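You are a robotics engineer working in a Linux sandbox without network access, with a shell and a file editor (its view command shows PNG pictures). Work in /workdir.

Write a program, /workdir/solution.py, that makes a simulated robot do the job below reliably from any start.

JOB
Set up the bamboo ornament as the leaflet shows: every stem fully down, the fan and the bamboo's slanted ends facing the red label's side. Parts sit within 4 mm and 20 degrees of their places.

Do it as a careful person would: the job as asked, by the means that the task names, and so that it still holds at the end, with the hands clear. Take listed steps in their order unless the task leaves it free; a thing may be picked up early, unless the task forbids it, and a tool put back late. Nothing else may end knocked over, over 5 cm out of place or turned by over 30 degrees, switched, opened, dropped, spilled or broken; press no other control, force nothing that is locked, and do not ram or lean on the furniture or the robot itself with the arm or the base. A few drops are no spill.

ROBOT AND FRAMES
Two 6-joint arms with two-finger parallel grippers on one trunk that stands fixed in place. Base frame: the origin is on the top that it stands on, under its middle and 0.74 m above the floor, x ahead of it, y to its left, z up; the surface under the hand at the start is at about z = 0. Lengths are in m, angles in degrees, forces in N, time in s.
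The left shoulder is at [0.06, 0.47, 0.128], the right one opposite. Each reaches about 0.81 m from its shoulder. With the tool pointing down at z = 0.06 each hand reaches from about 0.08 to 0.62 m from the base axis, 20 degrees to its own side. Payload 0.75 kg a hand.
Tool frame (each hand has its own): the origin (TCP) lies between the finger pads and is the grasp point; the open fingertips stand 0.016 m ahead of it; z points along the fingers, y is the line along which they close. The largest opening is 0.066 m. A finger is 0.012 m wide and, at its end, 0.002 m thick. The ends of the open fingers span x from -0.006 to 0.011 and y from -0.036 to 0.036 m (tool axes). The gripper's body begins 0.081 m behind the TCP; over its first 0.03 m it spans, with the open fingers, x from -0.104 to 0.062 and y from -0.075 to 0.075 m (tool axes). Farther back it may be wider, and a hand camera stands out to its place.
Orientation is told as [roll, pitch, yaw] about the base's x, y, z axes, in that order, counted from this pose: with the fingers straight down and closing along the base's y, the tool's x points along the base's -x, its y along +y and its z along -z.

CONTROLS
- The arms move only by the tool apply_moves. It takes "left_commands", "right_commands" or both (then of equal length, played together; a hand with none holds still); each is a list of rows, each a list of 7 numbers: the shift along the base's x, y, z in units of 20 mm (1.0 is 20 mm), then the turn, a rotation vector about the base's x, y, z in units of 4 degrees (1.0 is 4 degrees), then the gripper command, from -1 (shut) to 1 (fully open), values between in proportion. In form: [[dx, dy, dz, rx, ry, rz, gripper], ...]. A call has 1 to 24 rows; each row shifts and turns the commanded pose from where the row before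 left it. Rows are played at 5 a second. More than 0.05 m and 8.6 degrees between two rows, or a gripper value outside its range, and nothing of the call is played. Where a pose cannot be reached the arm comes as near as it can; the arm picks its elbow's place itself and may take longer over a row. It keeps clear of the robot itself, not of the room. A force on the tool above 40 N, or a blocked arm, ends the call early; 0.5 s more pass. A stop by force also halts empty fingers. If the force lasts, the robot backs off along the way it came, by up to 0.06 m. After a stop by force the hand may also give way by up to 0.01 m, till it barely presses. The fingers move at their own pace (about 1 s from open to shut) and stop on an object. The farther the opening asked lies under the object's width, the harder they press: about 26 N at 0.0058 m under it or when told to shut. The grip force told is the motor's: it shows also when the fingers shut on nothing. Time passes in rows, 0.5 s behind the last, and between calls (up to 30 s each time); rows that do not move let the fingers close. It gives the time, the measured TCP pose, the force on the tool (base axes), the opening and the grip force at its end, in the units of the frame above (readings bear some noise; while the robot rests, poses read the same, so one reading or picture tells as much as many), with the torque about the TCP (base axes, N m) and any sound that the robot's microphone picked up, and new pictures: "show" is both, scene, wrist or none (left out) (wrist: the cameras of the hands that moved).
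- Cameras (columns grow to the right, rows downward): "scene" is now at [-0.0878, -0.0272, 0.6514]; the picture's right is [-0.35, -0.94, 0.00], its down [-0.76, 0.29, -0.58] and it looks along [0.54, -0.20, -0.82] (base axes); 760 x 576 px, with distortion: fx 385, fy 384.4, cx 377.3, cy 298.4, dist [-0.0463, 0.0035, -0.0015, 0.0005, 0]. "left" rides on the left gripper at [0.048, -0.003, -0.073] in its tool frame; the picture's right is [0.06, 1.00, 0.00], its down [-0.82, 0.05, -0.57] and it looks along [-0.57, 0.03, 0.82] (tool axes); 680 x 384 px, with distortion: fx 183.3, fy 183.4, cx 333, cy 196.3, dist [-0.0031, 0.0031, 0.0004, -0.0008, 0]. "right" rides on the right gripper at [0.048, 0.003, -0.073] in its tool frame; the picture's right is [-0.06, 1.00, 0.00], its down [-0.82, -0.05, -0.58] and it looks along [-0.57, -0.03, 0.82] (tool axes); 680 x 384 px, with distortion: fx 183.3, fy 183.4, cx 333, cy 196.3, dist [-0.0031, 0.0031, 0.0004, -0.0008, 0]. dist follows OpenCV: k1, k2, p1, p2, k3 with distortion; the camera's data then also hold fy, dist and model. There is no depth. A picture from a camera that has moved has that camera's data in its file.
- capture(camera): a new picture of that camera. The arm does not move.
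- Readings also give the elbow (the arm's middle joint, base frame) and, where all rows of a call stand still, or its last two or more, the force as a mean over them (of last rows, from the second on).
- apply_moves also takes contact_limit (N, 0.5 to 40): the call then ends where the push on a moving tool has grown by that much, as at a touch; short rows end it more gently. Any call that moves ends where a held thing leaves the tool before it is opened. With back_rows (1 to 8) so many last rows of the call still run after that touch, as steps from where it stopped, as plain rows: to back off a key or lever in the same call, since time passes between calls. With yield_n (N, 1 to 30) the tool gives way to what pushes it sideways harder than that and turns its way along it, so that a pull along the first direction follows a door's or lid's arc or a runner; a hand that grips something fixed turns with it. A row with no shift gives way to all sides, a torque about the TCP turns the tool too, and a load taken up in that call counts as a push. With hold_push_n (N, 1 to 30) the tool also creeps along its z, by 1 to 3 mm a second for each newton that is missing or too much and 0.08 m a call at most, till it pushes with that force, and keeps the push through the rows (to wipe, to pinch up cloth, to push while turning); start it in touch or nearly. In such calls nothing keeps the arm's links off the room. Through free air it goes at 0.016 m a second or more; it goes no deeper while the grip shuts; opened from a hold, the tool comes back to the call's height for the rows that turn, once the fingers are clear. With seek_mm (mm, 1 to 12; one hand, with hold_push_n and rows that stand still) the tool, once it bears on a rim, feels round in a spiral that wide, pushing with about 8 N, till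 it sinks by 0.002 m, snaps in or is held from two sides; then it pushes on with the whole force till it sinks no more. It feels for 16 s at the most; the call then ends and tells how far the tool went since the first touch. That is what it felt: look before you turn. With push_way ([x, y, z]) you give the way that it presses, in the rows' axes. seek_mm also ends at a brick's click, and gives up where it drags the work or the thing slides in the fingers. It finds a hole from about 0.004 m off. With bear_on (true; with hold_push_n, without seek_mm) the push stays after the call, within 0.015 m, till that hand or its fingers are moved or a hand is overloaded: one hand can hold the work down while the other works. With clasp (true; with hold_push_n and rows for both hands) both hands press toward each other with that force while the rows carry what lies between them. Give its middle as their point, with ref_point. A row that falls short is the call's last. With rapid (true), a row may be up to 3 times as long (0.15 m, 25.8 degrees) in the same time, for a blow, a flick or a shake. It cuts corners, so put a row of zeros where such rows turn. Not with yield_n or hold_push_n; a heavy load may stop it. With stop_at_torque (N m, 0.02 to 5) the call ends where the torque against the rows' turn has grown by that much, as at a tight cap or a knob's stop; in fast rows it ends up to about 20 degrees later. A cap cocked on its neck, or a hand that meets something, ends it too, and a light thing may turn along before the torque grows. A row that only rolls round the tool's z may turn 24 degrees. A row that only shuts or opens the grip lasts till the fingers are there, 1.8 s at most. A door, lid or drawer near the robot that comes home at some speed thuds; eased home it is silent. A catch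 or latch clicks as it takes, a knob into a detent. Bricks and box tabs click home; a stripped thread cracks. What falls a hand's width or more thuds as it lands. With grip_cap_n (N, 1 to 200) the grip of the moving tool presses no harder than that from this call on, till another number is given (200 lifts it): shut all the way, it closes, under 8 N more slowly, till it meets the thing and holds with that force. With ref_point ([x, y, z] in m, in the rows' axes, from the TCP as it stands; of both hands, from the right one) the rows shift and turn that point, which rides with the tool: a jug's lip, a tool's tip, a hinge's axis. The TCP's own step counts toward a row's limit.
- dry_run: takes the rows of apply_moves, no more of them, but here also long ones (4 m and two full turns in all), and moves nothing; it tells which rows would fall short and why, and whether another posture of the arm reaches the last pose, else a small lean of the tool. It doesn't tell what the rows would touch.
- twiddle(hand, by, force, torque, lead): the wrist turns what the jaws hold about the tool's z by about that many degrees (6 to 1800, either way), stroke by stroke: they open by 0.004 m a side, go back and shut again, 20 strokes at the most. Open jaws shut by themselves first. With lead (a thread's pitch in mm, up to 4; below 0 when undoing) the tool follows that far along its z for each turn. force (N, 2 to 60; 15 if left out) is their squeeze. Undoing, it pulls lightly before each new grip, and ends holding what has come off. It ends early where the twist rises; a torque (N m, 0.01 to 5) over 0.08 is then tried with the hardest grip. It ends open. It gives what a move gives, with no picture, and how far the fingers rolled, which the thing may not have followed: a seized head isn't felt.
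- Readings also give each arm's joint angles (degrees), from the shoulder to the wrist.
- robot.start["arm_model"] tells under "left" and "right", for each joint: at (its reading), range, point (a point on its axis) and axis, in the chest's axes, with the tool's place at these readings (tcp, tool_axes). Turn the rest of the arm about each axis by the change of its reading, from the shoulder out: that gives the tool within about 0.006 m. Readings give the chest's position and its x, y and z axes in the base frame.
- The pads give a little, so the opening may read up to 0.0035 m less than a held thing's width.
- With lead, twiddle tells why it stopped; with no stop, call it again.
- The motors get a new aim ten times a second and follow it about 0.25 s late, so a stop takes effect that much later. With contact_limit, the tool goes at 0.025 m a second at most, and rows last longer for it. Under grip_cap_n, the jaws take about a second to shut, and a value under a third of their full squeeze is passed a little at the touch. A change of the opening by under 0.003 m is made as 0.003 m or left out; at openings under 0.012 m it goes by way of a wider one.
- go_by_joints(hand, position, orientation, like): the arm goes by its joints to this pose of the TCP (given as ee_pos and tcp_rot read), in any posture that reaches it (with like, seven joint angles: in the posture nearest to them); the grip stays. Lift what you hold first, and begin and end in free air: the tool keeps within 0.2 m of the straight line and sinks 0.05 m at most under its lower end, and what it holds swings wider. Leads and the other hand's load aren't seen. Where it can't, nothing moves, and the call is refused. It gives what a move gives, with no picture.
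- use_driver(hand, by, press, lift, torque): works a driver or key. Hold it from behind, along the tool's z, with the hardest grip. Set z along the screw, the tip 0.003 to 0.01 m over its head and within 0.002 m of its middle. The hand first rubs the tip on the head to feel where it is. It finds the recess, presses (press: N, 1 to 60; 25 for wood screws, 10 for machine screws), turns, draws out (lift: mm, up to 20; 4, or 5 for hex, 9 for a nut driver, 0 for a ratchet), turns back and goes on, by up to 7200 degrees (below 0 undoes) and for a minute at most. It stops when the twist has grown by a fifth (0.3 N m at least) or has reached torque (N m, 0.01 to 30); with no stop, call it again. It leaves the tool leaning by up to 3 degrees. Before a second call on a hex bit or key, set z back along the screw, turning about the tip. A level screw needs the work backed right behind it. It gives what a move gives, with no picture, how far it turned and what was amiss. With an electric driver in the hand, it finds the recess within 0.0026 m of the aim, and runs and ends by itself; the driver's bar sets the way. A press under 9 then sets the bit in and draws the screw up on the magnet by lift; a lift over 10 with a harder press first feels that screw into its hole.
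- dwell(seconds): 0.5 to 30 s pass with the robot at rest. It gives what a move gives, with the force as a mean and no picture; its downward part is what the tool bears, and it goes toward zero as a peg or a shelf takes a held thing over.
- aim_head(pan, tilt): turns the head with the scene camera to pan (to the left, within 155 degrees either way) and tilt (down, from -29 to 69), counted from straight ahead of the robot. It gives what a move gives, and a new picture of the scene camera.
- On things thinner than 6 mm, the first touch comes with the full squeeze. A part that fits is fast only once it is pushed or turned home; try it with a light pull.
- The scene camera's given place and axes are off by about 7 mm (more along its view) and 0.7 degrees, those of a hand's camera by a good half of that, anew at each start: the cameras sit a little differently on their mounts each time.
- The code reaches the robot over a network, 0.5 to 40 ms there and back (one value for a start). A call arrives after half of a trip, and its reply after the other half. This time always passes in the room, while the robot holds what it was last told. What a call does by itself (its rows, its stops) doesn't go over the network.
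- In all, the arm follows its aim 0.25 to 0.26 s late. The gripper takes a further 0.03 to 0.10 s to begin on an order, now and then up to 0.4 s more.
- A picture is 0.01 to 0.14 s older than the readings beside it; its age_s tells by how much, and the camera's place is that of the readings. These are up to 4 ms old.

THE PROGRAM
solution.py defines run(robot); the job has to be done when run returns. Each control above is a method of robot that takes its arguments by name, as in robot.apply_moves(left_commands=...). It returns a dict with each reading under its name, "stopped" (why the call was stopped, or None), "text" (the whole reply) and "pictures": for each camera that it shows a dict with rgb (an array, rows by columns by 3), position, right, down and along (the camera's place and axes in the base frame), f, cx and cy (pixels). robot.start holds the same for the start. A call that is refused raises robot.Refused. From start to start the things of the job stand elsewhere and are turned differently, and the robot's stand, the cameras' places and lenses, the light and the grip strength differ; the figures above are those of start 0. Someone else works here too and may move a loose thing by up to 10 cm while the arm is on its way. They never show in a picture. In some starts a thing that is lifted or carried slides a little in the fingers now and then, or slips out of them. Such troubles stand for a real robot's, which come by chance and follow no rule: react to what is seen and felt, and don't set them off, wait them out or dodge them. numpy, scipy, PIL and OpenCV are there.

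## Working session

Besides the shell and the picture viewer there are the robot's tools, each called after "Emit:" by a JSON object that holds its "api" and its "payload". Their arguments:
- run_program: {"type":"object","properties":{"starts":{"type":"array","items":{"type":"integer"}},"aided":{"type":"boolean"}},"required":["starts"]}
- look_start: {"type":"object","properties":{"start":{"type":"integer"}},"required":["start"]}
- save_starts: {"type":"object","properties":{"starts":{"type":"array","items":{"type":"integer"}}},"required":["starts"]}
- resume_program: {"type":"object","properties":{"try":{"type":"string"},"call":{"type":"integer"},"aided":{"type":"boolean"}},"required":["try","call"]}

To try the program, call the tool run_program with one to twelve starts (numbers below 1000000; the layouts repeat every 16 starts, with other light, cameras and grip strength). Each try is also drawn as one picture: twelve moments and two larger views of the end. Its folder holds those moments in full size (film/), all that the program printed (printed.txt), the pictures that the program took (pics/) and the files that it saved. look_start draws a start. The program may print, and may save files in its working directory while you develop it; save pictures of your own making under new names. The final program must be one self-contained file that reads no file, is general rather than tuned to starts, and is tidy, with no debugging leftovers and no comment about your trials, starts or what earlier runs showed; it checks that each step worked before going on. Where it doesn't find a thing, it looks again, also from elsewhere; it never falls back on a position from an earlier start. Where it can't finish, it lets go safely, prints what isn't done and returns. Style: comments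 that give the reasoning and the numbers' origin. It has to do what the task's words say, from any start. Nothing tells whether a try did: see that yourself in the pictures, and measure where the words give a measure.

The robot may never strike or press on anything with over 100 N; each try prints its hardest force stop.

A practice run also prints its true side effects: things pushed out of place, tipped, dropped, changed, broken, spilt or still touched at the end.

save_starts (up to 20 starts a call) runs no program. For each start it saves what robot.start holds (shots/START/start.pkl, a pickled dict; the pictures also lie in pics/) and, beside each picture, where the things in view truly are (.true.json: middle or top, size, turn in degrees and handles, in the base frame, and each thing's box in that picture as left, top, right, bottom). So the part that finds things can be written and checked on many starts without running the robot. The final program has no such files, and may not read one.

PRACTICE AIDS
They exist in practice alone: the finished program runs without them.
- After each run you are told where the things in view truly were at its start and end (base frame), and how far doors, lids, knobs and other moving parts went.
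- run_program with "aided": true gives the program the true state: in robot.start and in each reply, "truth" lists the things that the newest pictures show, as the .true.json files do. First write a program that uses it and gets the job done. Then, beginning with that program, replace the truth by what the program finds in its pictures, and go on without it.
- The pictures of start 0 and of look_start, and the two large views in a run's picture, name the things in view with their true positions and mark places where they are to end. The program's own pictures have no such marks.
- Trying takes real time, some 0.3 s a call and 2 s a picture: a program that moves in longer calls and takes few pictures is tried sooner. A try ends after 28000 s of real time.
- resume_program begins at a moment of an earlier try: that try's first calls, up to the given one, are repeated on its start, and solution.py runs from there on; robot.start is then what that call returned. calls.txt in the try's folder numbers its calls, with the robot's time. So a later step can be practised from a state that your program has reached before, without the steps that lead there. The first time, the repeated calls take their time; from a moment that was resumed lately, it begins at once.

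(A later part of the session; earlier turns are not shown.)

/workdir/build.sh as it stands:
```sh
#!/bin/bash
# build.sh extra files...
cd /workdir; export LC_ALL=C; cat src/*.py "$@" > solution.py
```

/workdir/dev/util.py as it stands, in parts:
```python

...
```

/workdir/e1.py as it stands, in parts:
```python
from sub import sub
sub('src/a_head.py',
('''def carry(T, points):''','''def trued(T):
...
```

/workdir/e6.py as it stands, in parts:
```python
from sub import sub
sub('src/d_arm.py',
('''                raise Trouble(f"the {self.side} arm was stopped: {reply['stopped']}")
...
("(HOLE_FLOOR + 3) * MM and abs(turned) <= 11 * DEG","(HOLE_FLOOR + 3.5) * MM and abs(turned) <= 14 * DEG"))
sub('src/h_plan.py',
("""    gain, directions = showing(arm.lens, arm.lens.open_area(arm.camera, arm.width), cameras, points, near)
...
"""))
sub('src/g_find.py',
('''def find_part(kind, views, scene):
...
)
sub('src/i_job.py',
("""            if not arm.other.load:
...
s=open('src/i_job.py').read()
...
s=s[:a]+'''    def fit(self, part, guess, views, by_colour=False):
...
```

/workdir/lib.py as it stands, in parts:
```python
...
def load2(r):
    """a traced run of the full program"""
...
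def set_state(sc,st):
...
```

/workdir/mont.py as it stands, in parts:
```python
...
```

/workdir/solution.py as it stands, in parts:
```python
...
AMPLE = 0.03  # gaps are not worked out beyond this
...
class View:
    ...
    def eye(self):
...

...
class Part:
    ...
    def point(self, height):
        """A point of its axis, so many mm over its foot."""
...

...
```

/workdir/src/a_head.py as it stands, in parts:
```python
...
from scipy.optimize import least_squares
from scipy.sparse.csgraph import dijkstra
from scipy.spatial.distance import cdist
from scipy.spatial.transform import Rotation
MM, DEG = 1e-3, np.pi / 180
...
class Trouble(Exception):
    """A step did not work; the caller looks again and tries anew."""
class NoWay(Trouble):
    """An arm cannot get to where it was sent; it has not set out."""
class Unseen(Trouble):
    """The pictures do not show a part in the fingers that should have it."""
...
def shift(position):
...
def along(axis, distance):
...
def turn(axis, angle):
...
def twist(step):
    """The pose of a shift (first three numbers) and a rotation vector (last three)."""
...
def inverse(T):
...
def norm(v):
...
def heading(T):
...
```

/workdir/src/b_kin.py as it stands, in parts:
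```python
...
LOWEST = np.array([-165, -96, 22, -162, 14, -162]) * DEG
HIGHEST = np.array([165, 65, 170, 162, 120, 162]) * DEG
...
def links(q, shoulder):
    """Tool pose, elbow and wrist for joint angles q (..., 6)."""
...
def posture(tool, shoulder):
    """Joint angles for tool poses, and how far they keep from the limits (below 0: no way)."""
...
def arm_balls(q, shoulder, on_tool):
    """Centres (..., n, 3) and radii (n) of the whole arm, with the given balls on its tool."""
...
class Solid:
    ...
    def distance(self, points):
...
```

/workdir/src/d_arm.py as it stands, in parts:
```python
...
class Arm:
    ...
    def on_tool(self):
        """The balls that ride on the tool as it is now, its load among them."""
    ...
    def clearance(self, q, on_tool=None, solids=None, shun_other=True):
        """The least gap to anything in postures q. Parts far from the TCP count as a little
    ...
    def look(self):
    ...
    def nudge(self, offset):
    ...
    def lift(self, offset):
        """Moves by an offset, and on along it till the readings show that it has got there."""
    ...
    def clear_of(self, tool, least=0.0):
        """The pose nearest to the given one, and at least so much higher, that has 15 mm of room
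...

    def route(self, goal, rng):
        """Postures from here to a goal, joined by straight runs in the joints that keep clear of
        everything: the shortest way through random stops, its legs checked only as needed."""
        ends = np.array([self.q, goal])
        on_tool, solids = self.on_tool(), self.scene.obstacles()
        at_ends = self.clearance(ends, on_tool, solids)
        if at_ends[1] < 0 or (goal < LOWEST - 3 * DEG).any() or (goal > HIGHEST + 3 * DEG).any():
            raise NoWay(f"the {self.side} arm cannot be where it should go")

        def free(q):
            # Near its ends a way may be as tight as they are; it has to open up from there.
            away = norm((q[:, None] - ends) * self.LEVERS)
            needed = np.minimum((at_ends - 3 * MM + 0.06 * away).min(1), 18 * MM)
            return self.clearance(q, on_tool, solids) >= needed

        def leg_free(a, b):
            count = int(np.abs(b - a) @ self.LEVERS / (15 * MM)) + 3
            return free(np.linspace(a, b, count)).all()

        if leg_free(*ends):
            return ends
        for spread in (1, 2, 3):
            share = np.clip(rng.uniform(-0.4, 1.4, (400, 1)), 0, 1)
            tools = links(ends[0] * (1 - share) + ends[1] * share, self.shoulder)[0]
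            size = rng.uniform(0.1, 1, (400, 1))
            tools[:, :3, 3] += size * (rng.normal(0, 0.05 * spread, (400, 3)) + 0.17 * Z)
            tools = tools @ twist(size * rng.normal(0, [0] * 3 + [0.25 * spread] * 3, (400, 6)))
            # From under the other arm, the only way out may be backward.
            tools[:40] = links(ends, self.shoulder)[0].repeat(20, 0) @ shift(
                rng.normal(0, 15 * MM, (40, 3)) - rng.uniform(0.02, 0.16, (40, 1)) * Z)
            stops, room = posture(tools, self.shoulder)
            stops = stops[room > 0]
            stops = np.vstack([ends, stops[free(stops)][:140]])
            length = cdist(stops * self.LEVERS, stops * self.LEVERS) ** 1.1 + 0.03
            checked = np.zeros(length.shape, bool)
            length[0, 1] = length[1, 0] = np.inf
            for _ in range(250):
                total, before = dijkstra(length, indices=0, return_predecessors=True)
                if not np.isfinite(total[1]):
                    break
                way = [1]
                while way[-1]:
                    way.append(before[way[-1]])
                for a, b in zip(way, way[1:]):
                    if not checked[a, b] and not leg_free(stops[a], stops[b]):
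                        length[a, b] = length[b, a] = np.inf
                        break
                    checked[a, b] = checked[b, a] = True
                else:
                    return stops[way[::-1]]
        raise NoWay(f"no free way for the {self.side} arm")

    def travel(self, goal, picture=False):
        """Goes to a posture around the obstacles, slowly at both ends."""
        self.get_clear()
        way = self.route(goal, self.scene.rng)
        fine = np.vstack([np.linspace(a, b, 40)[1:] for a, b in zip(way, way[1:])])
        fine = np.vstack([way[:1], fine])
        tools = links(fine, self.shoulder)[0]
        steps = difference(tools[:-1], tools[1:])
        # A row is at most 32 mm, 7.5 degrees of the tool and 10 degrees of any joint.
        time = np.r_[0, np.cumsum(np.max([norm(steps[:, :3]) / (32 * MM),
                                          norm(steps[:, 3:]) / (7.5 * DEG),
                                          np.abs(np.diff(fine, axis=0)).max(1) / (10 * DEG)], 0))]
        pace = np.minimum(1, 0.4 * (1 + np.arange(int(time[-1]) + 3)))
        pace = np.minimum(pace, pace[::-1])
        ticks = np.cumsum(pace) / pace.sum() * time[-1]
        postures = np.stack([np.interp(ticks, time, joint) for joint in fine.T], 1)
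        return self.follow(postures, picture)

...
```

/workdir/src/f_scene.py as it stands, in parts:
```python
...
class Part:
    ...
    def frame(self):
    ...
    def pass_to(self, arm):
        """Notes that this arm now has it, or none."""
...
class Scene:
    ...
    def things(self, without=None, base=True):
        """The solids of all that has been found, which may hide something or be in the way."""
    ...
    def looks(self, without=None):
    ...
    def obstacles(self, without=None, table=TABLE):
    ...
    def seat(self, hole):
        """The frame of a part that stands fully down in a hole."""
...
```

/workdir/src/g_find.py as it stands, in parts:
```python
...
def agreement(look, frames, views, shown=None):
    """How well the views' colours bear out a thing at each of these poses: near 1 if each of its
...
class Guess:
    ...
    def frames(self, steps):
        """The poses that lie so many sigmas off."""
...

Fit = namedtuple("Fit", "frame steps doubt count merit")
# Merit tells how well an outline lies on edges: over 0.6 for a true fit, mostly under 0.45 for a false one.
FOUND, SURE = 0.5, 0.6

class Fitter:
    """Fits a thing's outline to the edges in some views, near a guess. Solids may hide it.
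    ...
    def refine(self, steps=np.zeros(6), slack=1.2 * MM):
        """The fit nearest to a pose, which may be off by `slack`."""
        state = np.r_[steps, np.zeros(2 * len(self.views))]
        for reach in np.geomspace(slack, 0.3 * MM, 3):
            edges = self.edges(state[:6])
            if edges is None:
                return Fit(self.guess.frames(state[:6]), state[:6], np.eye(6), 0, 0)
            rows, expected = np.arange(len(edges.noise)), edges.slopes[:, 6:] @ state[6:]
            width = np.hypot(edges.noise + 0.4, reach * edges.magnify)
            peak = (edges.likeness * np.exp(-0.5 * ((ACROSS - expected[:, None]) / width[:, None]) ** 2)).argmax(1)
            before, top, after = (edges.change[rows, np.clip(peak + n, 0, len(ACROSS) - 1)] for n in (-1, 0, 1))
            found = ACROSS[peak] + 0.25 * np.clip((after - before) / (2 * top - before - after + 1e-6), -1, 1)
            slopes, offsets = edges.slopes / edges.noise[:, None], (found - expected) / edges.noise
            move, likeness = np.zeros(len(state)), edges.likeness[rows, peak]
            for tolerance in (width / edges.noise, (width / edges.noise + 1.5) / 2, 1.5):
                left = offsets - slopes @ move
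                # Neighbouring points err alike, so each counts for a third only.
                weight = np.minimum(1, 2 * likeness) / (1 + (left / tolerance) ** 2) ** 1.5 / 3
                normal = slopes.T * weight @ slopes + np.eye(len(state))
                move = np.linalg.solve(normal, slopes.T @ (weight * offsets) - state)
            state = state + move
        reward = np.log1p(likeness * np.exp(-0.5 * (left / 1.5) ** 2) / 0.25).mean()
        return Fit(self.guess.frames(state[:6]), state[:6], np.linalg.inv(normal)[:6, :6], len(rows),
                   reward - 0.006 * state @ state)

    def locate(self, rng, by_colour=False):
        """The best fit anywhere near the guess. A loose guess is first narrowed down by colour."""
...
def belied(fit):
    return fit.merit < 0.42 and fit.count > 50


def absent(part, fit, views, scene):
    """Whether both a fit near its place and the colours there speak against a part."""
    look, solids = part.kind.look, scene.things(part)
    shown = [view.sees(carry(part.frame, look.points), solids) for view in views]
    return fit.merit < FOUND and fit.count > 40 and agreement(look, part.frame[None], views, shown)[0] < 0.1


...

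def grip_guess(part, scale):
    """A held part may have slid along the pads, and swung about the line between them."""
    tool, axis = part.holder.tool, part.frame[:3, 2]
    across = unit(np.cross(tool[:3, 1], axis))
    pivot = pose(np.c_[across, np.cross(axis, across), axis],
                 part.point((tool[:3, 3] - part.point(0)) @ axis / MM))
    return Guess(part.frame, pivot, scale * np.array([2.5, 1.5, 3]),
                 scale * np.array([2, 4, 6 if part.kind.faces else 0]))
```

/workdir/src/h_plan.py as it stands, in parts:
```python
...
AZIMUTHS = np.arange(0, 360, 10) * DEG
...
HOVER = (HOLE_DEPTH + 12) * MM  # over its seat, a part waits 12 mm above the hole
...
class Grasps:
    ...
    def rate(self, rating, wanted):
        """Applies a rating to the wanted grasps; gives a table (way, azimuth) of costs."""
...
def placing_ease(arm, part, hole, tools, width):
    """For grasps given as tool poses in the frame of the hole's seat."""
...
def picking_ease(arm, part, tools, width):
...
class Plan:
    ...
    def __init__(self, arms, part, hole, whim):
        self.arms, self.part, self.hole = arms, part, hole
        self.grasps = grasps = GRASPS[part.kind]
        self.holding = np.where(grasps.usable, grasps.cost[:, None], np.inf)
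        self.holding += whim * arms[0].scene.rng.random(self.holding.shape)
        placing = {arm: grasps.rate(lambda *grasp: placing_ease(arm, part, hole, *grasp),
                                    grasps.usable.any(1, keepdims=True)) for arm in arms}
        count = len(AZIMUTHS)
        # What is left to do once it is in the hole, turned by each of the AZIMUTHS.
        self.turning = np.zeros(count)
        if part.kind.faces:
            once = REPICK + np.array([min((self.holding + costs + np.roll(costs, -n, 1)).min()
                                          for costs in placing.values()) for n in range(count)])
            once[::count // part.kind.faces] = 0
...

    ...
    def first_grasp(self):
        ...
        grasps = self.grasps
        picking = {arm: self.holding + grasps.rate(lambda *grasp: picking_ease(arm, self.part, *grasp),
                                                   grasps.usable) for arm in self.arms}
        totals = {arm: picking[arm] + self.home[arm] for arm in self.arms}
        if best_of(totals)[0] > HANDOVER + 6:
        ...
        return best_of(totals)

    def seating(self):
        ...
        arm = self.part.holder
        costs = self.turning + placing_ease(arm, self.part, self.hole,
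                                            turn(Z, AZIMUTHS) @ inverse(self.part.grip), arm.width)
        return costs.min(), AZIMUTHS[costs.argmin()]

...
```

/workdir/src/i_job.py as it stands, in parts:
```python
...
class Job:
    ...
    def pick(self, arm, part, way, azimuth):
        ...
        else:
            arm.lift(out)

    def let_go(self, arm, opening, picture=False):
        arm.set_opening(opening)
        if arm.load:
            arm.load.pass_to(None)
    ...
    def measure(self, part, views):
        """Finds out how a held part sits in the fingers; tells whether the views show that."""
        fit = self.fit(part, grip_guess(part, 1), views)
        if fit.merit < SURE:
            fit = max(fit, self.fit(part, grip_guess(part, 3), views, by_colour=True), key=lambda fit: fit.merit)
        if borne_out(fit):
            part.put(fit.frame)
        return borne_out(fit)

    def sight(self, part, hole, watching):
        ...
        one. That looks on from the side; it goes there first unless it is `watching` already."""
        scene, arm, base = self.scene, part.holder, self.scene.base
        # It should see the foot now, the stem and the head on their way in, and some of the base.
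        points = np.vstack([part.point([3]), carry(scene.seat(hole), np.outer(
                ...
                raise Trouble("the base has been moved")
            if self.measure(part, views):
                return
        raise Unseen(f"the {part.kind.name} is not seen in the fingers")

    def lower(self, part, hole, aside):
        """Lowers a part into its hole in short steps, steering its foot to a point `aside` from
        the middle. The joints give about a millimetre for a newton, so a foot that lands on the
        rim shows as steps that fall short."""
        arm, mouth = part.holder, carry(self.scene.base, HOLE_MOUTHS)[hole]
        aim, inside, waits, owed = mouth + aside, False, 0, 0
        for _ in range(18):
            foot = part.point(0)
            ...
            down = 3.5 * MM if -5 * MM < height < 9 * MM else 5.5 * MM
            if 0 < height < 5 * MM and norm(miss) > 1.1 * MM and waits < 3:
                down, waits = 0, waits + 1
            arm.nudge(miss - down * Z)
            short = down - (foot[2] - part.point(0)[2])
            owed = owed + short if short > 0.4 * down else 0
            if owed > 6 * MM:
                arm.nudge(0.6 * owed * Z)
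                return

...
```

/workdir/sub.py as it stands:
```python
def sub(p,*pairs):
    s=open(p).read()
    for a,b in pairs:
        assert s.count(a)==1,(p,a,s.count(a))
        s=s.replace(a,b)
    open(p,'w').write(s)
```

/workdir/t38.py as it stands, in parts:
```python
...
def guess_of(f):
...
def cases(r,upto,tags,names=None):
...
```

View /workdir/v/a.png

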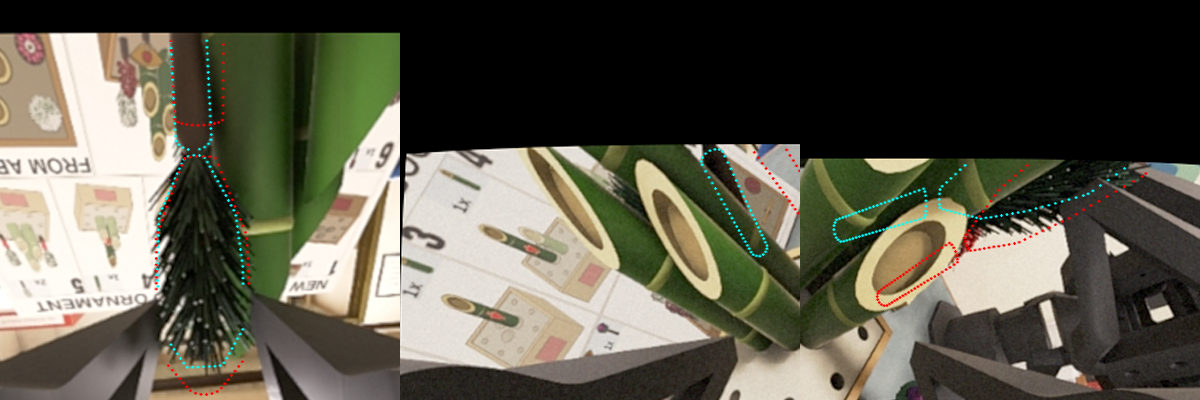

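```bash
cd /workdir && cat > t51.py <<'EOF'
from lib import *
D,sc,arms,V=load2('013_start1')
set_state(sc,V[46].state); R,L=arms['right'],arms['left']
mv=D['moves']
def at(c):
    for a in (R,L):
        for m in mv[:c][::-1]:
            if m[0]==a.side: a.reading=m[2]; a.width=m[4]; break
at(V[46].call)
part=[p for p,s in zip(sc.parts,V[46].state['parts']) if s[2]][0]
part.lost=False; part.pass_to(R); g=part.grip.copy()
at(128); part.grip=g
print(R.q/DEG,L.q/DEG,R.tool[:3,3],part.frame[:3,3],part.frame[:3,2])
tool=sc.seat(3)@turn(Z,80*DEG)@along(Z,HOVER)@inverse(g)
goal=posture(R.clear_of(tool,10*MM),R.shoulder)[0]
print(goal/DEG,R.clearance(np.array([R.q,goal]))/MM, links(goal,R.shoulder)[0][:3,3], tool[:3,3])
for rep in range(8):
    t=time.time()
    try: w=R.route(goal,sc.rng); print(len(w),'%.1f'%(time.time()-t)); W=w
    except NoWay: print('noway %.1f'%(time.time()-t))
for q in W: print((q/DEG).round(),links(q,R.shoulder)[0][:3,3].round(3),R.clearance(q)/MM)
print('line',(R.clearance(np.linspace(R.q,goal,30))/MM).round())
EOF
python t51.py
```

```text
[104.5  -7.9 144.7 -36.9  70.  -36.6] [  0.2 -22.9  88.   -0.3 115.   -0. ] [ 0.1 -0.3  0.1] [ 0.2 -0.3  0.1] [-1.   0.3 -0. ]
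[  18.4   20.3   86.7   45.8   94.6 -116.4] [30.  16.6] [ 0.4 -0.2  0.2] [ 0.4 -0.2  0.2]
noway 5.4
noway 5.2
5 3.4
noway 7.0
noway 7.2
noway 7.0
noway 6.7
noway 7.1
[105.  -8. 145. -37.  70. -37.] [ 0.1 -0.3  0.1] 30.0
[ 90.  -8. 131. -17.  77. -48.] [ 0.1 -0.3  0.1] 30.0
[ 63.  -6. 105.  27.  69. -65.] [ 0.2 -0.1  0.2] 30.0
[ 26.  14.  80.  66.  71. -98.] [ 0.4 -0.1  0.3] 30.0
[  18.   20.   87.   46.   95. -116.] [ 0.4 -0.2  0.2] 16.596604350548546
line [ 30.  30.  30.  30.  30.  30.  30.  29.  24.  19.  13.   8.   3.  -2.  -7. -11. -14. -14.  -9. -11. -11. -21. -25. -26. -24. -15. -17. -16.   1.  17.]
```

```bash
cd /workdir && cat >> t51.py <<'EOF'
np.set_printoptions(precision=3)
G=links(goal,R.shoulder)[0]; print(G[:3,3],G[:3,2],sc.base[:3,3],heading(sc.base)/DEG, sc.leaflet[:3,3])
for dz in np.arange(0,.2,.02):
    q,room=posture(shift(dz*Z)@G,R.shoulder); print('%.2f'%dz,(q/DEG).round(),'%.0f'%(room/DEG),'%.0f'%(R.clearance(q)/MM),end=' | ')
    q,room=posture(G@shift(-dz*Z),R.shoulder); print('%.0f'%(room/DEG),'%.0f'%(R.clearance(q)/MM))
EOF
sed -i 's/range(8)/range(0)/; s/^for q in W/for q in []/' t51.py; python t51.py
```

```text
[104.5  -7.9 144.7 -36.9  70.  -36.6] [  0.2 -22.9  88.   -0.3 115.   -0. ] [ 0.1 -0.3  0.1] [ 0.2 -0.3  0.1] [-1.   0.3 -0. ]
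[  18.4   20.3   86.7   45.8   94.6 -116.4] [30.  16.6] [ 0.4 -0.2  0.2] [ 0.4 -0.2  0.2]
line [ 30.  30.  30.  30.  30.  30.  30.  29.  24.  19.  13.   8.   3.  -2.  -7. -11. -14. -14.  -9. -11. -11. -21. -25. -26. -24. -15. -17. -16.   1.  17.]
[ 0.387 -0.213  0.173] [-0.491  0.59  -0.641] [ 0.332 -0.165  0.   ] 179.60017844290266 [ 0.462 -0.207  0.   ]
0.00 [  18.   20.   87.   46.   95. -116.] 25 17 | 25 17
0.02 [  18.   19.   84.   46.   97. -114.] 23 20 | 22 29
0.04 [  18.   18.   82.   46.   99. -111.] 21 20 | 19 29
0.06 [  18.   18.   79.   47.  102. -109.] 18 21 | 16 28
0.08 [  18.   18.   75.   48.  104. -106.] 16 29 | 12 26
0.10 [  18.   17.   72.   48.  107. -103.] 13 29 | 9 25
0.12 [  18.   18.   68.   49.  109. -100.] 11 29 | 5 22
0.14 [ 18.  18.  63.  50. 112. -97.] 8 30 | 1 20
0.16 [ 18.  19.  57.  52. 115. -93.] 5 30 | -3 17
0.18 [ 18.  21.  51.  54. 118. -89.] 2 30 | -7 13
```

```bash
cd /workdir && python - <<'EOF'
from sub import sub
sub('src/d_arm.py',("""        for spread in (1, 2, 3):
""","""        for spread, count in (0, 50), (0.4, 100), (1, 140), (2, 140), (3, 140):
"""),("stops[free(stops)][:140]","stops[free(stops)][:count]"),
("""            # From under the other arm, the only way out may be backward.
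            tools[:40] = links(ends, self.shoulder)[0].repeat(20, 0) @ shift(
                rng.normal(0, 15 * MM, (40, 3)) - rng.uniform(0.02, 0.16, (40, 1)) * Z)
""","""            # From under the other arm, the only way out may be backward.
            tools[:200:5] = links(np.tile(ends, (20, 1)), self.shoulder)[0] @ shift(
                rng.normal(0, 15 * MM, (40, 3)) - rng.uniform(0.02, 0.16, (40, 1)) * Z)
"""))
EOF
sed -i 's/range(0)/range(12)/; /^np.set_printoptions(precision=3)/,$d' t51.py; python t51.py
```

```text
[104.5  -7.9 144.7 -36.9  70.  -36.6] [  0.2 -22.9  88.   -0.3 115.   -0. ] [ 0.1 -0.3  0.1] [ 0.2 -0.3  0.1] [-1.   0.3 -0. ]
[  18.4   20.3   86.7   45.8   94.6 -116.4] [30.  16.6] [ 0.4 -0.2  0.2] [ 0.4 -0.2  0.2]
6 8.1
4 10.0
noway 7.8
5 7.8
noway 8.5
4 6.7
noway 8.7
noway 8.7
5 11.2
5 8.9
noway 9.4
noway 7.7
line [ 30.  30.  30.  30.  30.  30.  30.  29.  24.  19.  13.   8.   3.  -2.  -7. -11. -14. -14.  -9. -11. -11. -21. -25. -26. -24. -15. -17. -16.   1.  17.]
```

```bash
cd /workdir && sed -i 's/range(12)/range(0)/' t51.py && cat >> t51.py <<'EOF'
line=links(np.linspace(R.q,goal,16),R.shoulder)[0]
for dz in np.arange(0,.24,.03):
    q,room=posture(shift(dz*Z)@line,R.shoulder); print('%.2f'%dz,np.where(room>0,(R.clearance(q)/MM).round(),-99).astype(int))
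q=np.linspace(R.q,goal,16)[12]; q=posture(shift(.12*Z)@links(q,R.shoulder)[0],R.shoulder)[0]
c,r=arm_balls(q,R.shoulder,R.on_tool())
for s in sc.obstacles():
    d=s.distance(c)-r
    if d.min()<.025: print(s.frame[:3,3].round(2).tolist(),s.half.round(3).tolist(),d.argmin(),len(c),round(d.min(),3))
EOF
python t51.py
```

```text
[104.5  -7.9 144.7 -36.9  70.  -36.6] [  0.2 -22.9  88.   -0.3 115.   -0. ] [ 0.1 -0.3  0.1] [ 0.2 -0.3  0.1] [-1.   0.3 -0. ]
[  18.4   20.3   86.7   45.8   94.6 -116.4] [30.  16.6] [ 0.4 -0.2  0.2] [ 0.4 -0.2  0.2]
line [ 30.  30.  30.  30.  30.  30.  30.  29.  24.  19.  13.   8.   3.  -2.  -7. -11. -14. -14.  -9. -11. -11. -21. -25. -26. -24. -15. -17. -16.   1.  17.]
0.00 [ 30  30  30  30  25  15   4  -4 -13 -12 -11 -24 -26 -14 -16  17]
0.03 [ 30  30  30  30  30  30  25  15  13   8   5  -9 -18  -8 -15  20]
0.06 [30 30 30 30 30 30 30 30 30 27 12 -2 -3 -5 -8 21]
0.09 [30 30 30 30 30 30 30 30 30 30 24  9 13  0 -8 29]
0.12 [30 30 30 30 30 30 30 30 30 30 30 27 28  0 -8 29]
0.15 [30 30 30 30 30 30 30 30 30 30 30 30 30  0  5 30]
0.18 [30 30 30 30 30 30 30 30 30 30 30 30 30 16 28 30]
0.21 [ 30  30  30  30  30  30 -99 -99 -99 -99 -99 -99 -99 -99 -99 -99]
```

```bash
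cd /workdir && python - <<'EOF'
from sub import sub
sub('src/d_arm.py',("""        def free(q):
            # Near its ends a way may be as tight as they are; it has to open up from there.
            away = norm((q[:, None] - ends) * self.LEVERS)
            needed = np.minimum((at_ends - 3 * MM + 0.06 * away).min(1), 18 * MM)
            return self.clearance(q, on_tool, solids) >= needed

        def leg_free(a, b):
            count = int(np.abs(b - a) @ self.LEVERS / (15 * MM)) + 3
            return free(np.linspace(a, b, count)).all()

        if leg_free(*ends):
            return ends
        for spread, count in (0, 50), (0.4, 100), (1, 140), (2, 140), (3, 140):
""","""        def free(q):
            # Near its ends a way may be as tight as they are; it has to open up from there.
            away = norm((q[:, None] - ends) * self.LEVERS)
            needed = np.minimum((at_ends - 3 * MM + 0.06 * away).min(1), margin * MM)
            return self.clearance(q, on_tool, solids) >= needed

        def leg_free(a, b):
            count = int(np.abs(b - a) @ self.LEVERS / (15 * MM)) + 3
            return free(np.linspace(a, b, count)).all()

        for margin, spread in (18, 1), (18, 0.4), (14, 2), (11, 1), (11, 3):
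            if leg_free(*ends):
                return ends
"""),("stops[free(stops)][:count]","stops[free(stops)][:140]"))
EOF
sed -i 's/range(0)/range(12)/; /^line=links/,$d' t51.py; python t51.py
```

```text
[104.5  -7.9 144.7 -36.9  70.  -36.6] [  0.2 -22.9  88.   -0.3 115.   -0. ] [ 0.1 -0.3  0.1] [ 0.2 -0.3  0.1] [-1.   0.3 -0. ]
[  18.4   20.3   86.7   45.8   94.6 -116.4] [30.  16.6] [ 0.4 -0.2  0.2] [ 0.4 -0.2  0.2]
5 9.6
noway 10.3
5 8.7
noway 7.6
noway 6.5
4 3.5
5 7.6
noway 7.5
5 7.1
5 10.7
noway 8.2
6 1.4
line [ 30.  30.  30.  30.  30.  30.  30.  29.  24.  19.  13.   8.   3.  -2.  -7. -11. -14. -14.  -9. -11. -11. -21. -25. -26. -24. -15. -17. -16.   1.  17.]
```

```bash
cd /workdir && cp -r src src_old4 && python - <<'EOF'
s=open('src/d_arm.py').read()
a=s.index("    def route(self, goal, rng):"); b=s.index("    def travel(self")
s=s[:a]+'''    def route(self, goal, rng):
        """Postures from here to a goal, joined by straight runs in the joints that keep clear of
        everything. A tree of runs grows from either end toward random stops till the two meet."""
        ends = np.array([self.q, goal])
        on_tool, solids = self.on_tool(), self.scene.obstacles()
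        at_ends = self.clearance(ends, on_tool, solids)
        if at_ends[1] < 0 or (goal < LOWEST - 3 * DEG).any() or (goal > HIGHEST + 3 * DEG).any():
            raise NoWay(f"the {self.side} arm cannot be where it should go")

        def reach(a, b):
            """Gives b if the run from a to b is free, else a posture short of what blocks it.
            Near its ends a way may be as tight as they are; it has to open up from there."""
            q = np.linspace(a, b, int(np.abs(b - a) @ self.LEVERS / (15 * MM)) + 3)
            away = norm((q[:, None] - ends) * self.LEVERS)
            needed = np.minimum((at_ends - 3 * MM + 0.06 * away).min(1), 18 * MM)
            blocked = self.clearance(q, on_tool, solids) < needed
            return q[int(0.7 * blocked.argmax())] if blocked.any() else b

        def grow(tree, stop):
            way = min(tree, key=lambda way: norm((way[-1] - stop) * self.LEVERS))
            tree.append(way + [reach(way[-1], stop)])
            return tree[-1]

        def shortened(way):
            for _ in range(50):
                a, b = np.sort(rng.integers(0, len(way) - 1, 2))
                cut = [way[n] + rng.choice([n == b, rng.random()]) * (way[n + 1] - way[n]) for n in (a, b)]
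                if a < b and reach(*cut) is cut[1]:
                    way = way[:a + 1] + cut + way[b + 1:]
                    way = [q for q, before in zip(way, [np.inf] + way) if norm(q - before) > 1e-6]
            return np.array(way)

        if reach(ends[0], goal) is goal:
            return ends
        # The stops lie around the straight way, mostly above it, and ever farther out. From under
        # the other arm the only way out may be backward, so some lie behind the tool.
        count = 900
        share = np.clip(rng.uniform(-0.4, 1.4, (count, 1)), 0, 1)
        size, spread = rng.uniform(0.1, 1, (count, 1)), np.linspace(0.5, 3, count)[:, None]
        tools = links(ends[0] * (1 - share) + ends[1] * share, self.shoulder)[0]
        up = np.where(rng.random((count, 1)) < 0.2, -tools[:, :3, 2], Z)
        tools[:, :3, 3] += size * (spread * rng.normal(0, 0.05, (count, 3)) + 0.2 * up)
        tools = tools @ twist(size * spread * rng.normal(0, [0] * 3 + [0.25] * 3, (count, 6)))
        stops, room = posture(tools, self.shoulder)
        trees = [[ends[0]]], [[ends[1]]]
        for n, stop in enumerate(stops[room > 0]):
            first = grow(trees[n % 2], stop)
            second = grow(trees[1 - n % 2], first[-1])
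            if second[-1] is first[-1]:
                way = first + second[-2::-1]
                return shortened(way[::-1] if n % 2 else way)
        raise NoWay(f"no free way for the {self.side} arm")

'''+s[b:]
open('src/d_arm.py','w').write(s)
EOF
sed -i "s/print(len(w),'%.1f'%(time.time()-t))/print(len(w),'%.1f'%(time.time()-t),'len %.2f'%norm(np.diff(w,axis=0)*R.LEVERS).sum(),'direct %.2f'%norm((w[0]-w[-1])*R.LEVERS),'min %.0f'%min(R.clearance(np.linspace(a,b,30)).min()\/MM for a,b in zip(w,w[1:])))/" t51.py; python t51.py
```

```text
[104.5  -7.9 144.7 -36.9  70.  -36.6] [  0.2 -22.9  88.   -0.3 115.   -0. ] [ 0.1 -0.3  0.1] [ 0.2 -0.3  0.1] [-1.   0.3 -0. ]
[  18.4   20.3   86.7   45.8   94.6 -116.4] [30.  16.6] [ 0.4 -0.2  0.2] [ 0.4 -0.2  0.2]
7 3.5 len 1.46 direct 1.16 min 17
5 0.8 len 1.66 direct 1.16 min 17
8 1.2 len 1.38 direct 1.16 min 17
10 2.7 len 1.52 direct 1.16 min 17
7 3.1 len 1.48 direct 1.16 min 17
8 1.2 len 1.55 direct 1.16 min 17
5 0.3 len 1.43 direct 1.16 min 17
5 1.4 len 1.51 direct 1.16 min 17
5 1.6 len 1.46 direct 1.16 min 17
8 1.7 len 1.50 direct 1.16 min 17
6 2.0 len 1.69 direct 1.16 min 17
4 1.3 len 1.72 direct 1.16 min 17
line [ 30.  30.  30.  30.  30.  30.  30.  29.  24.  19.  13.   8.   3.  -2.  -7. -11. -14. -14.  -9. -11. -11. -21. -25. -26. -24. -15. -17. -16.   1.  17.]
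```

```bash
cd /workdir && cat > t52.py <<'EOF'
from t38 import *
for r in sys.argv[1:]:
  last=None
  for n,f,vs,k,sc,me in cases(r,999,('insert',)):
    if last is not None and norm(f['guess'][:3,3]-last)<.03 or f['spread'][0]>3e-3 or f['spread'][0]<1e-3: continue
    last=f['guess'][:3,3]
    g=guess_of(f); a=Fitter(k.look,g,vs[:1],sc.things(me),sc.looks(me)).locate(sc.rng)
    g=guess_of(f); g.spread=g.spread*3; g.spread[4]=20*DEG
    W=[Fitter(k.look,g,vs[:1],sc.things(me),sc.looks(me)).locate(sc.rng,True) for _ in range(3)]; w=max(W,key=lambda x:x.merit)
    d=lambda F:norm(F[:3,3]-f['frame'][:3,3])/MM
    print(n,k.name[:5],'prior %.0f'%d(f['guess']),'| %.2f/%d %.0f'%(a.merit,a.count,d(a.frame)),'| %.2f/%d %.0f'%(w.merit,w.count,d(w.frame)))
EOF
(python t52.py 013_start1 013_start7 > /tmp/a.txt &  python t52.py 013_start6 013_start15 > /tmp/b.txt; wait); paste /tmp/a.txt /tmp/b.txt | column -t -s$'\t'
```

```text
bash: column: command not found
```

```bash
cd /workdir && paste /tmp/a.txt /tmp/b.txt
```

```text
46 short prior 1 | 0.93/226 1 | 0.94/224 1	55 short prior 2 | 0.87/209 2 | 0.88/208 2
48 short prior 1 | 1.00/201 0 | 1.01/199 0	57 short prior 1 | 0.95/187 0 | 0.94/190 0
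51 middl prior 1 | 0.83/248 1 | 0.83/248 1	62 short prior 1 | 0.62/183 1 | 0.62/181 1
53 middl prior 0 | 0.73/230 1 | 0.73/230 1	64 short prior 1 | 0.71/163 1 | 0.71/158 2
56 tall  prior 2 | 1.12/210 0 | 1.13/210 1	67 middl prior 1 | 0.94/248 0 | 0.95/247 0
58 tall  prior 2 | 1.06/205 0 | 1.07/205 0	69 middl prior 1 | 0.87/230 0 | 0.88/230 0
61 pine  prior 1 | 0.66/135 1 | 0.72/137 3	72 tall  prior 1 | 0.89/215 0 | 0.91/214 0
63 pine  prior 1 | 0.78/103 1 | 0.76/106 2	74 tall  prior 0 | 0.80/215 0 | 0.81/215 0
66 pine  prior 8 | 0.61/95 8 | 0.84/94 58	79 tall  prior 1 | 0.86/200 1 | 0.86/200 1
73 pine  prior 4 | 0.60/117 3 | 0.61/119 4	81 tall  prior 1 | 0.85/170 1 | 0.86/170 1
75 pine  prior 1 | 0.71/106 3 | 0.71/104 5	84 pine  prior 0 | 0.59/126 2 | 0.59/128 2
78 berry prior 6 | 1.09/62 2 | 1.08/63 1	86 pine  prior 1 | 0.65/98 2 | 0.66/98 1
81 berry prior 2 | 0.94/52 1 | 0.99/52 2	89 pine  prior 2 | 0.76/63 4 | 0.77/61 4
84 plum  prior 2 | 0.77/49 4 | 0.81/52 6	91 pine  prior 1 | 0.43/24 2 | 0.55/23 7
86 plum  prior 0 | 0.76/39 3 | 0.85/36 2	94 berry prior 1 | 1.11/50 2 | 1.14/51 3
89 gold  prior 1 | 1.11/32 1 | 1.13/30 0	96 berry prior 0 | 1.09/38 1 | 1.14/37 2
91 gold  prior 1 | 0.95/21 3 | 1.06/14 1	99 plum  prior 3 | 0.81/68 1 | 0.83/70 1
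94 kale  prior 1 | 1.31/95 0 | 1.33/95 0	101 plum  prior 1 | 0.69/55 0 | 0.74/54 1
96 kale  prior 1 | 1.25/67 0 | 1.26/67 1	104 gold  prior 1 | 1.32/36 2 | 1.31/37 5
110 tall  prior 1 | 0.31/110 1 | 0.50/62 67	106 gold  prior 1 | 1.23/18 0 | 1.23/18 1
121 tall  prior 1 | 0.25/99 3 | 0.46/69 75	110 kale  prior 1 | 0.86/95 0 | 0.88/95 0
36 short prior 2 | 0.90/164 1 | 0.92/162 1	112 kale  prior 1 | 0.98/68 1 | 0.98/69 1
38 short prior 0 | 0.96/144 0 | 0.96/144 0	48 short prior 2 | 0.79/189 1 | 0.79/188 1
41 middl prior 2 | 0.73/224 1 | 0.74/221 1	50 short prior 1 | 0.79/168 1 | 0.80/168 1
44 middl prior 1 | 0.74/212 1 | 0.74/210 1	53 middl prior 2 | 0.73/210 0 | 0.74/209 1
47 tall  prior 2 | 0.83/232 1 | 0.83/232 1	55 middl prior 1 | 0.75/187 1 | 0.76/185 4
49 tall  prior 1 | 0.93/165 1 | 0.94/165 1	58 tall  prior 1 | 1.01/249 1 | 1.01/248 1
52 pine  prior 2 | 0.66/122 5 | 0.68/122 5	60 tall  prior 2 | 0.98/191 1 | 0.98/192 1
54 pine  prior 1 | 0.83/103 1 | 0.82/103 1	63 pine  prior 1 | 1.22/68 1 | 1.21/68 1
57 pine  prior 1 | 1.07/109 1 | 1.05/113 3	65 pine  prior 0 | 0.66/33 1 | 0.72/36 4
59 pine  prior 1 | 0.98/107 1 | 1.00/107 1	69 pine  prior 2 | 0.59/93 6 | 0.62/94 9
62 berry prior 4 | 1.20/47 2 | 1.22/49 1	71 pine  prior 3 | 0.73/98 2 | 0.75/98 2
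64 berry prior 1 | 0.96/36 3 | 1.05/34 4	74 berry prior 3 | 1.10/66 2 | 1.09/67 2
67 plum  prior 1 | 0.70/65 2 | 0.72/68 3	76 berry prior 2 | 1.03/47 4 | 1.07/48 4
69 plum  prior 2 | 0.64/51 2 | 0.64/50 0	79 plum  prior 3 | 0.78/65 2 | 0.85/64 2
72 gold  prior 3 | 0.89/18 2 | 0.99/13 2	81 plum  prior 1 | 0.59/50 1 | 0.67/49 7
76 gold  prior 3 | 0.52/9 3 | 0.73/8 4	84 gold  prior 1 | 0.89/23 1 | 0.93/23 0
79 kale  prior 1 | 0.82/93 1 | 0.80/95 2	86 gold  prior 0 | 0.69/16 1 | 0.78/19 1
81 kale  prior 1 | 1.08/64 1 | 1.12/63 2	89 kale  prior 2 | 0.86/92 1 | 0.88/92 1
	91 kale  prior 1 | 0.81/61 1 | 0.92/57 6
```

```bash
cd /workdir && python - <<'EOF'
from sub import sub
sub('src/a_head.py',("from scipy.sparse.csgraph import dijkstra\n",""))
sub('src/d_arm.py',
('''        """Goes to a posture around the obstacles, slowly at both ends."""''','''        """Goes to a posture around the obstacles, slowly at both ends and where it is tight."""'''),
('''        time = np.r_[0, np.cumsum(np.max([norm(steps[:, :3]) / (32 * MM),
                                          norm(steps[:, 3:]) / (7.5 * DEG),
                                          np.abs(np.diff(fine, axis=0)).max(1) / (10 * DEG)], 0))]
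''','''        rows = np.max([norm(steps[:, :3]) / (32 * MM), norm(steps[:, 3:]) / (7.5 * DEG),
                       np.abs(np.diff(fine, axis=0)).max(1) / (10 * DEG)], 0)
        time = np.r_[0, np.cumsum(rows * np.interp(self.clearance(fine[1:]), [18 * MM, AMPLE], [1.7, 1]))]
'''),
("np.linspace(a, b, 40)[1:]","np.linspace(a, b, 30)[1:]"))
sub('src/g_find.py',
('Fit = namedtuple("Fit", "frame steps doubt count merit")','Fit = namedtuple("Fit", "frame steps count merit")'),
("state[:6], np.eye(6), 0, 0)","state[:6], 0, 0)"),
('''        return Fit(self.guess.frames(state[:6]), state[:6], np.linalg.inv(normal)[:6, :6], len(rows),
                   reward - 0.006 * state @ state)
''','''        return Fit(self.guess.frames(state[:6]), state[:6], len(rows), reward - 0.006 * state @ state)
'''),
("    return fit.merit < 0.42 and fit.count > 50\n","    return fit.merit < 0.42 and fit.count > 40\n"),
("    return fit.merit < FOUND and fit.count > 40 and agreement(","    return belied(fit) and agreement("),
('''def grip_guess(part, scale):
    """A held part may have slid along the pads, and swung about the line between them."""''','''def grip_guess(part, scale, swing):
    """A held part may have slid along the pads, and swung about the line between them."""'''),
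("scale * np.array([2, 4, 6 if part.kind.faces else 0]))","(2 * scale, swing, 6 * scale if part.kind.faces else 0))"))
sub('src/h_plan.py',
('''        self.arms, self.part, self.hole = arms, part, hole
''','''        self.arms, self.part, self.hole, self.whim = arms, part, hole, whim
'''),
('''        picking = {arm: self.holding + grasps.rate(lambda *grasp: picking_ease(arm, self.part, *grasp),
                                                   grasps.usable) for arm in self.arms}
''','''        # A lying part that is taken far from its middle may swing down as it is lifted.
        lever = (grasps.height[:, None] - self.part.kind.length / 2) * norm(self.part.frame[:2, 2])
        picking = {arm: self.holding + (lever / 30) ** 2
                   + grasps.rate(lambda *grasp: picking_ease(arm, self.part, *grasp), grasps.usable)
                   for arm in self.arms}
'''),
('''        costs = self.turning + placing_ease(arm, self.part, self.hole,
                                            turn(Z, AZIMUTHS) @ inverse(self.part.grip), arm.width)
''','''        costs = (placing_ease(arm, self.part, self.hole, turn(Z, AZIMUTHS) @ inverse(self.part.grip), arm.width)
                 + self.turning + self.whim * arm.scene.rng.random(len(AZIMUTHS)))
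'''))
sub('src/i_job.py',
('''        else:
            arm.lift(out)

''','''        else:
            arm.lift(out)
            self.measure(part, [arm.look()])

'''),
('''        """Finds out how a held part sits in the fingers; tells whether the views show that."""
        fit = self.fit(part, grip_guess(part, 1), views)
        if fit.merit < SURE:
            fit = max(fit, self.fit(part, grip_guess(part, 3), views, by_colour=True), key=lambda fit: fit.merit)
''','''        """Finds out how a held part sits in the fingers; tells whether the views show that.
        A pose far from the expected one has to fit clearly better to be believed."""
        fit = self.fit(part, grip_guess(part, 1, 4), views)
        for _ in range(3 * (fit.merit < part.kind.plain)):
            far = self.fit(part, grip_guess(part, 3, 20), views, by_colour=True)
            fit = max(fit, far._replace(merit=far.merit - 0.12), key=lambda fit: fit.merit)
'''),
('''        scene, arm, base = self.scene, part.holder, self.scene.base
''','''        scene, arm, base, grip = self.scene, part.holder, self.scene.base, part.grip
'''),
('''            if self.measure(part, views):
                return
        raise Unseen(f"the {part.kind.name} is not seen in the fingers")
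''','''            if self.measure(part, views):
                break
        else:
            raise Unseen(f"the {part.kind.name} is not seen in the fingers")
        if norm(part.grip[:3, 3] - grip[:3, 3]) > 12 * MM:
            raise Trouble(f"the {part.kind.name} has shifted in the fingers")
'''),
('''        rim shows as steps that fall short."""''','''        rim shows as steps that fall short while the force grows."""'''),
("        aim, inside, waits, owed = mouth + aside, False, 0, 0\n","        aim, inside, owed, idle_force = mouth + aside, False, 0, -np.inf\n"),
('''            if 0 < height < 5 * MM and norm(miss) > 1.1 * MM and waits < 3:
                down, waits = 0, waits + 1
            arm.nudge(miss - down * Z)
            short = down - (foot[2] - part.point(0)[2])
            owed = owed + short if short > 0.4 * down else 0
            if owed > 6 * MM:
''','''            arm.nudge(0.8 * miss - down * Z)
            short = down - (foot[2] - part.point(0)[2])
            owed = owed + short if short > 0.4 * down else 0
            if height > 3 * MM:
                idle_force = max(idle_force, arm.force[2])  # the joints' friction
            if owed > 6 * MM or owed > 2 * MM and arm.force[2] > idle_force + 3:
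'''))
sub('src/g_find.py',("FOUND, SURE = 0.5, 0.6","FOUND = 0.5"))
EOF
grep -n "SURE\|doubt" src/*.py dev/trace.py; ./build.sh; python undefined.py; python -c "
import ast;ast.parse(open('/workdir/solution.py').read())"; cat fake.py | head -50
```

```text
src/i_job.py:82:        ones of what is doubtful, and others from wherever the table has been seen least."""
src/i_job.py:86:            doubtful = []
src/i_job.py:92:                    doubtful.append(axis_points(part.kind, fit.frame))
src/i_job.py:97:            for points, distances in [(points, CLOSE) for points in doubtful * 2] + [(CELLS, FAR)]:
unused local ticks travel
unused local solids absent
unused local costs __init__
unused local lever first_grasp
unused local limit survey
unused {'run', 'stand_look', 'Grasps'}
unused methods []
# kinematic stand-in for the robot, to catch plain bugs before a real try
import pickle,numpy as np,copy
from scipy.spatial.transform import Rotation as Rot
from tl import truth,start
class Fake:
    class Refused(Exception): pass
    def __init__(s,i,S):
        s.S=S; s.start=start(i); s.th=truth(i); s.start['truth']=s.th; s.t=0; s.d=dict(s.start); s.n=0
        s.T={a:S.pose(Rot.from_euler('xyz',s.d[a+'_tcp_rot'],degrees=True).as_matrix()@np.diag([-1,1,-1]),s.d[a+'_ee_pos']) for a in('left','right')}
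    def apply_moves(s,left_commands=None,right_commands=None,**k):
        S=s.S; s.n+=1
        for a,rows in(('left',left_commands),('right',right_commands)):
            if not rows: continue
            assert len(rows)<=24
            for r in rows:
                r=np.array(r); assert np.linalg.norm(r[:3])<2.5 and np.linalg.norm(r[3:6])<2.15,r
                T=s.T[a]; s.T[a]=S.pose(Rot.from_rotvec(r[3:6]*4,degrees=True).as_matrix()@T[:3,:3],T[:3,3]+r[:3]*.02); s.t+=.2
            T=s.T[a]; q=np.degrees(S.posture(T,S.SHOULDERS[a])[0])*([-1,1,1,-1,1,-1] if a=='left' else 1)
            s.d[a+'_ee_pos']=T[:3,3].tolist(); s.d[a+'_tcp_rot']=Rot.from_matrix(T[:3,:3]@np.diag([-1,1,-1])).as_euler('xyz',degrees=True).tolist(); s.d[a+'_joint angles']=np.insert(q,2,0).tolist(); s.d[a+'_gripper_width']=.033*(r[6]+1)
        s.t+=.5; s.d['time']=round(s.t,1); return dict(s.d)
```

```bash
cd /workdir && ./build.sh dev/trace.py
```

```text
(no output)
```

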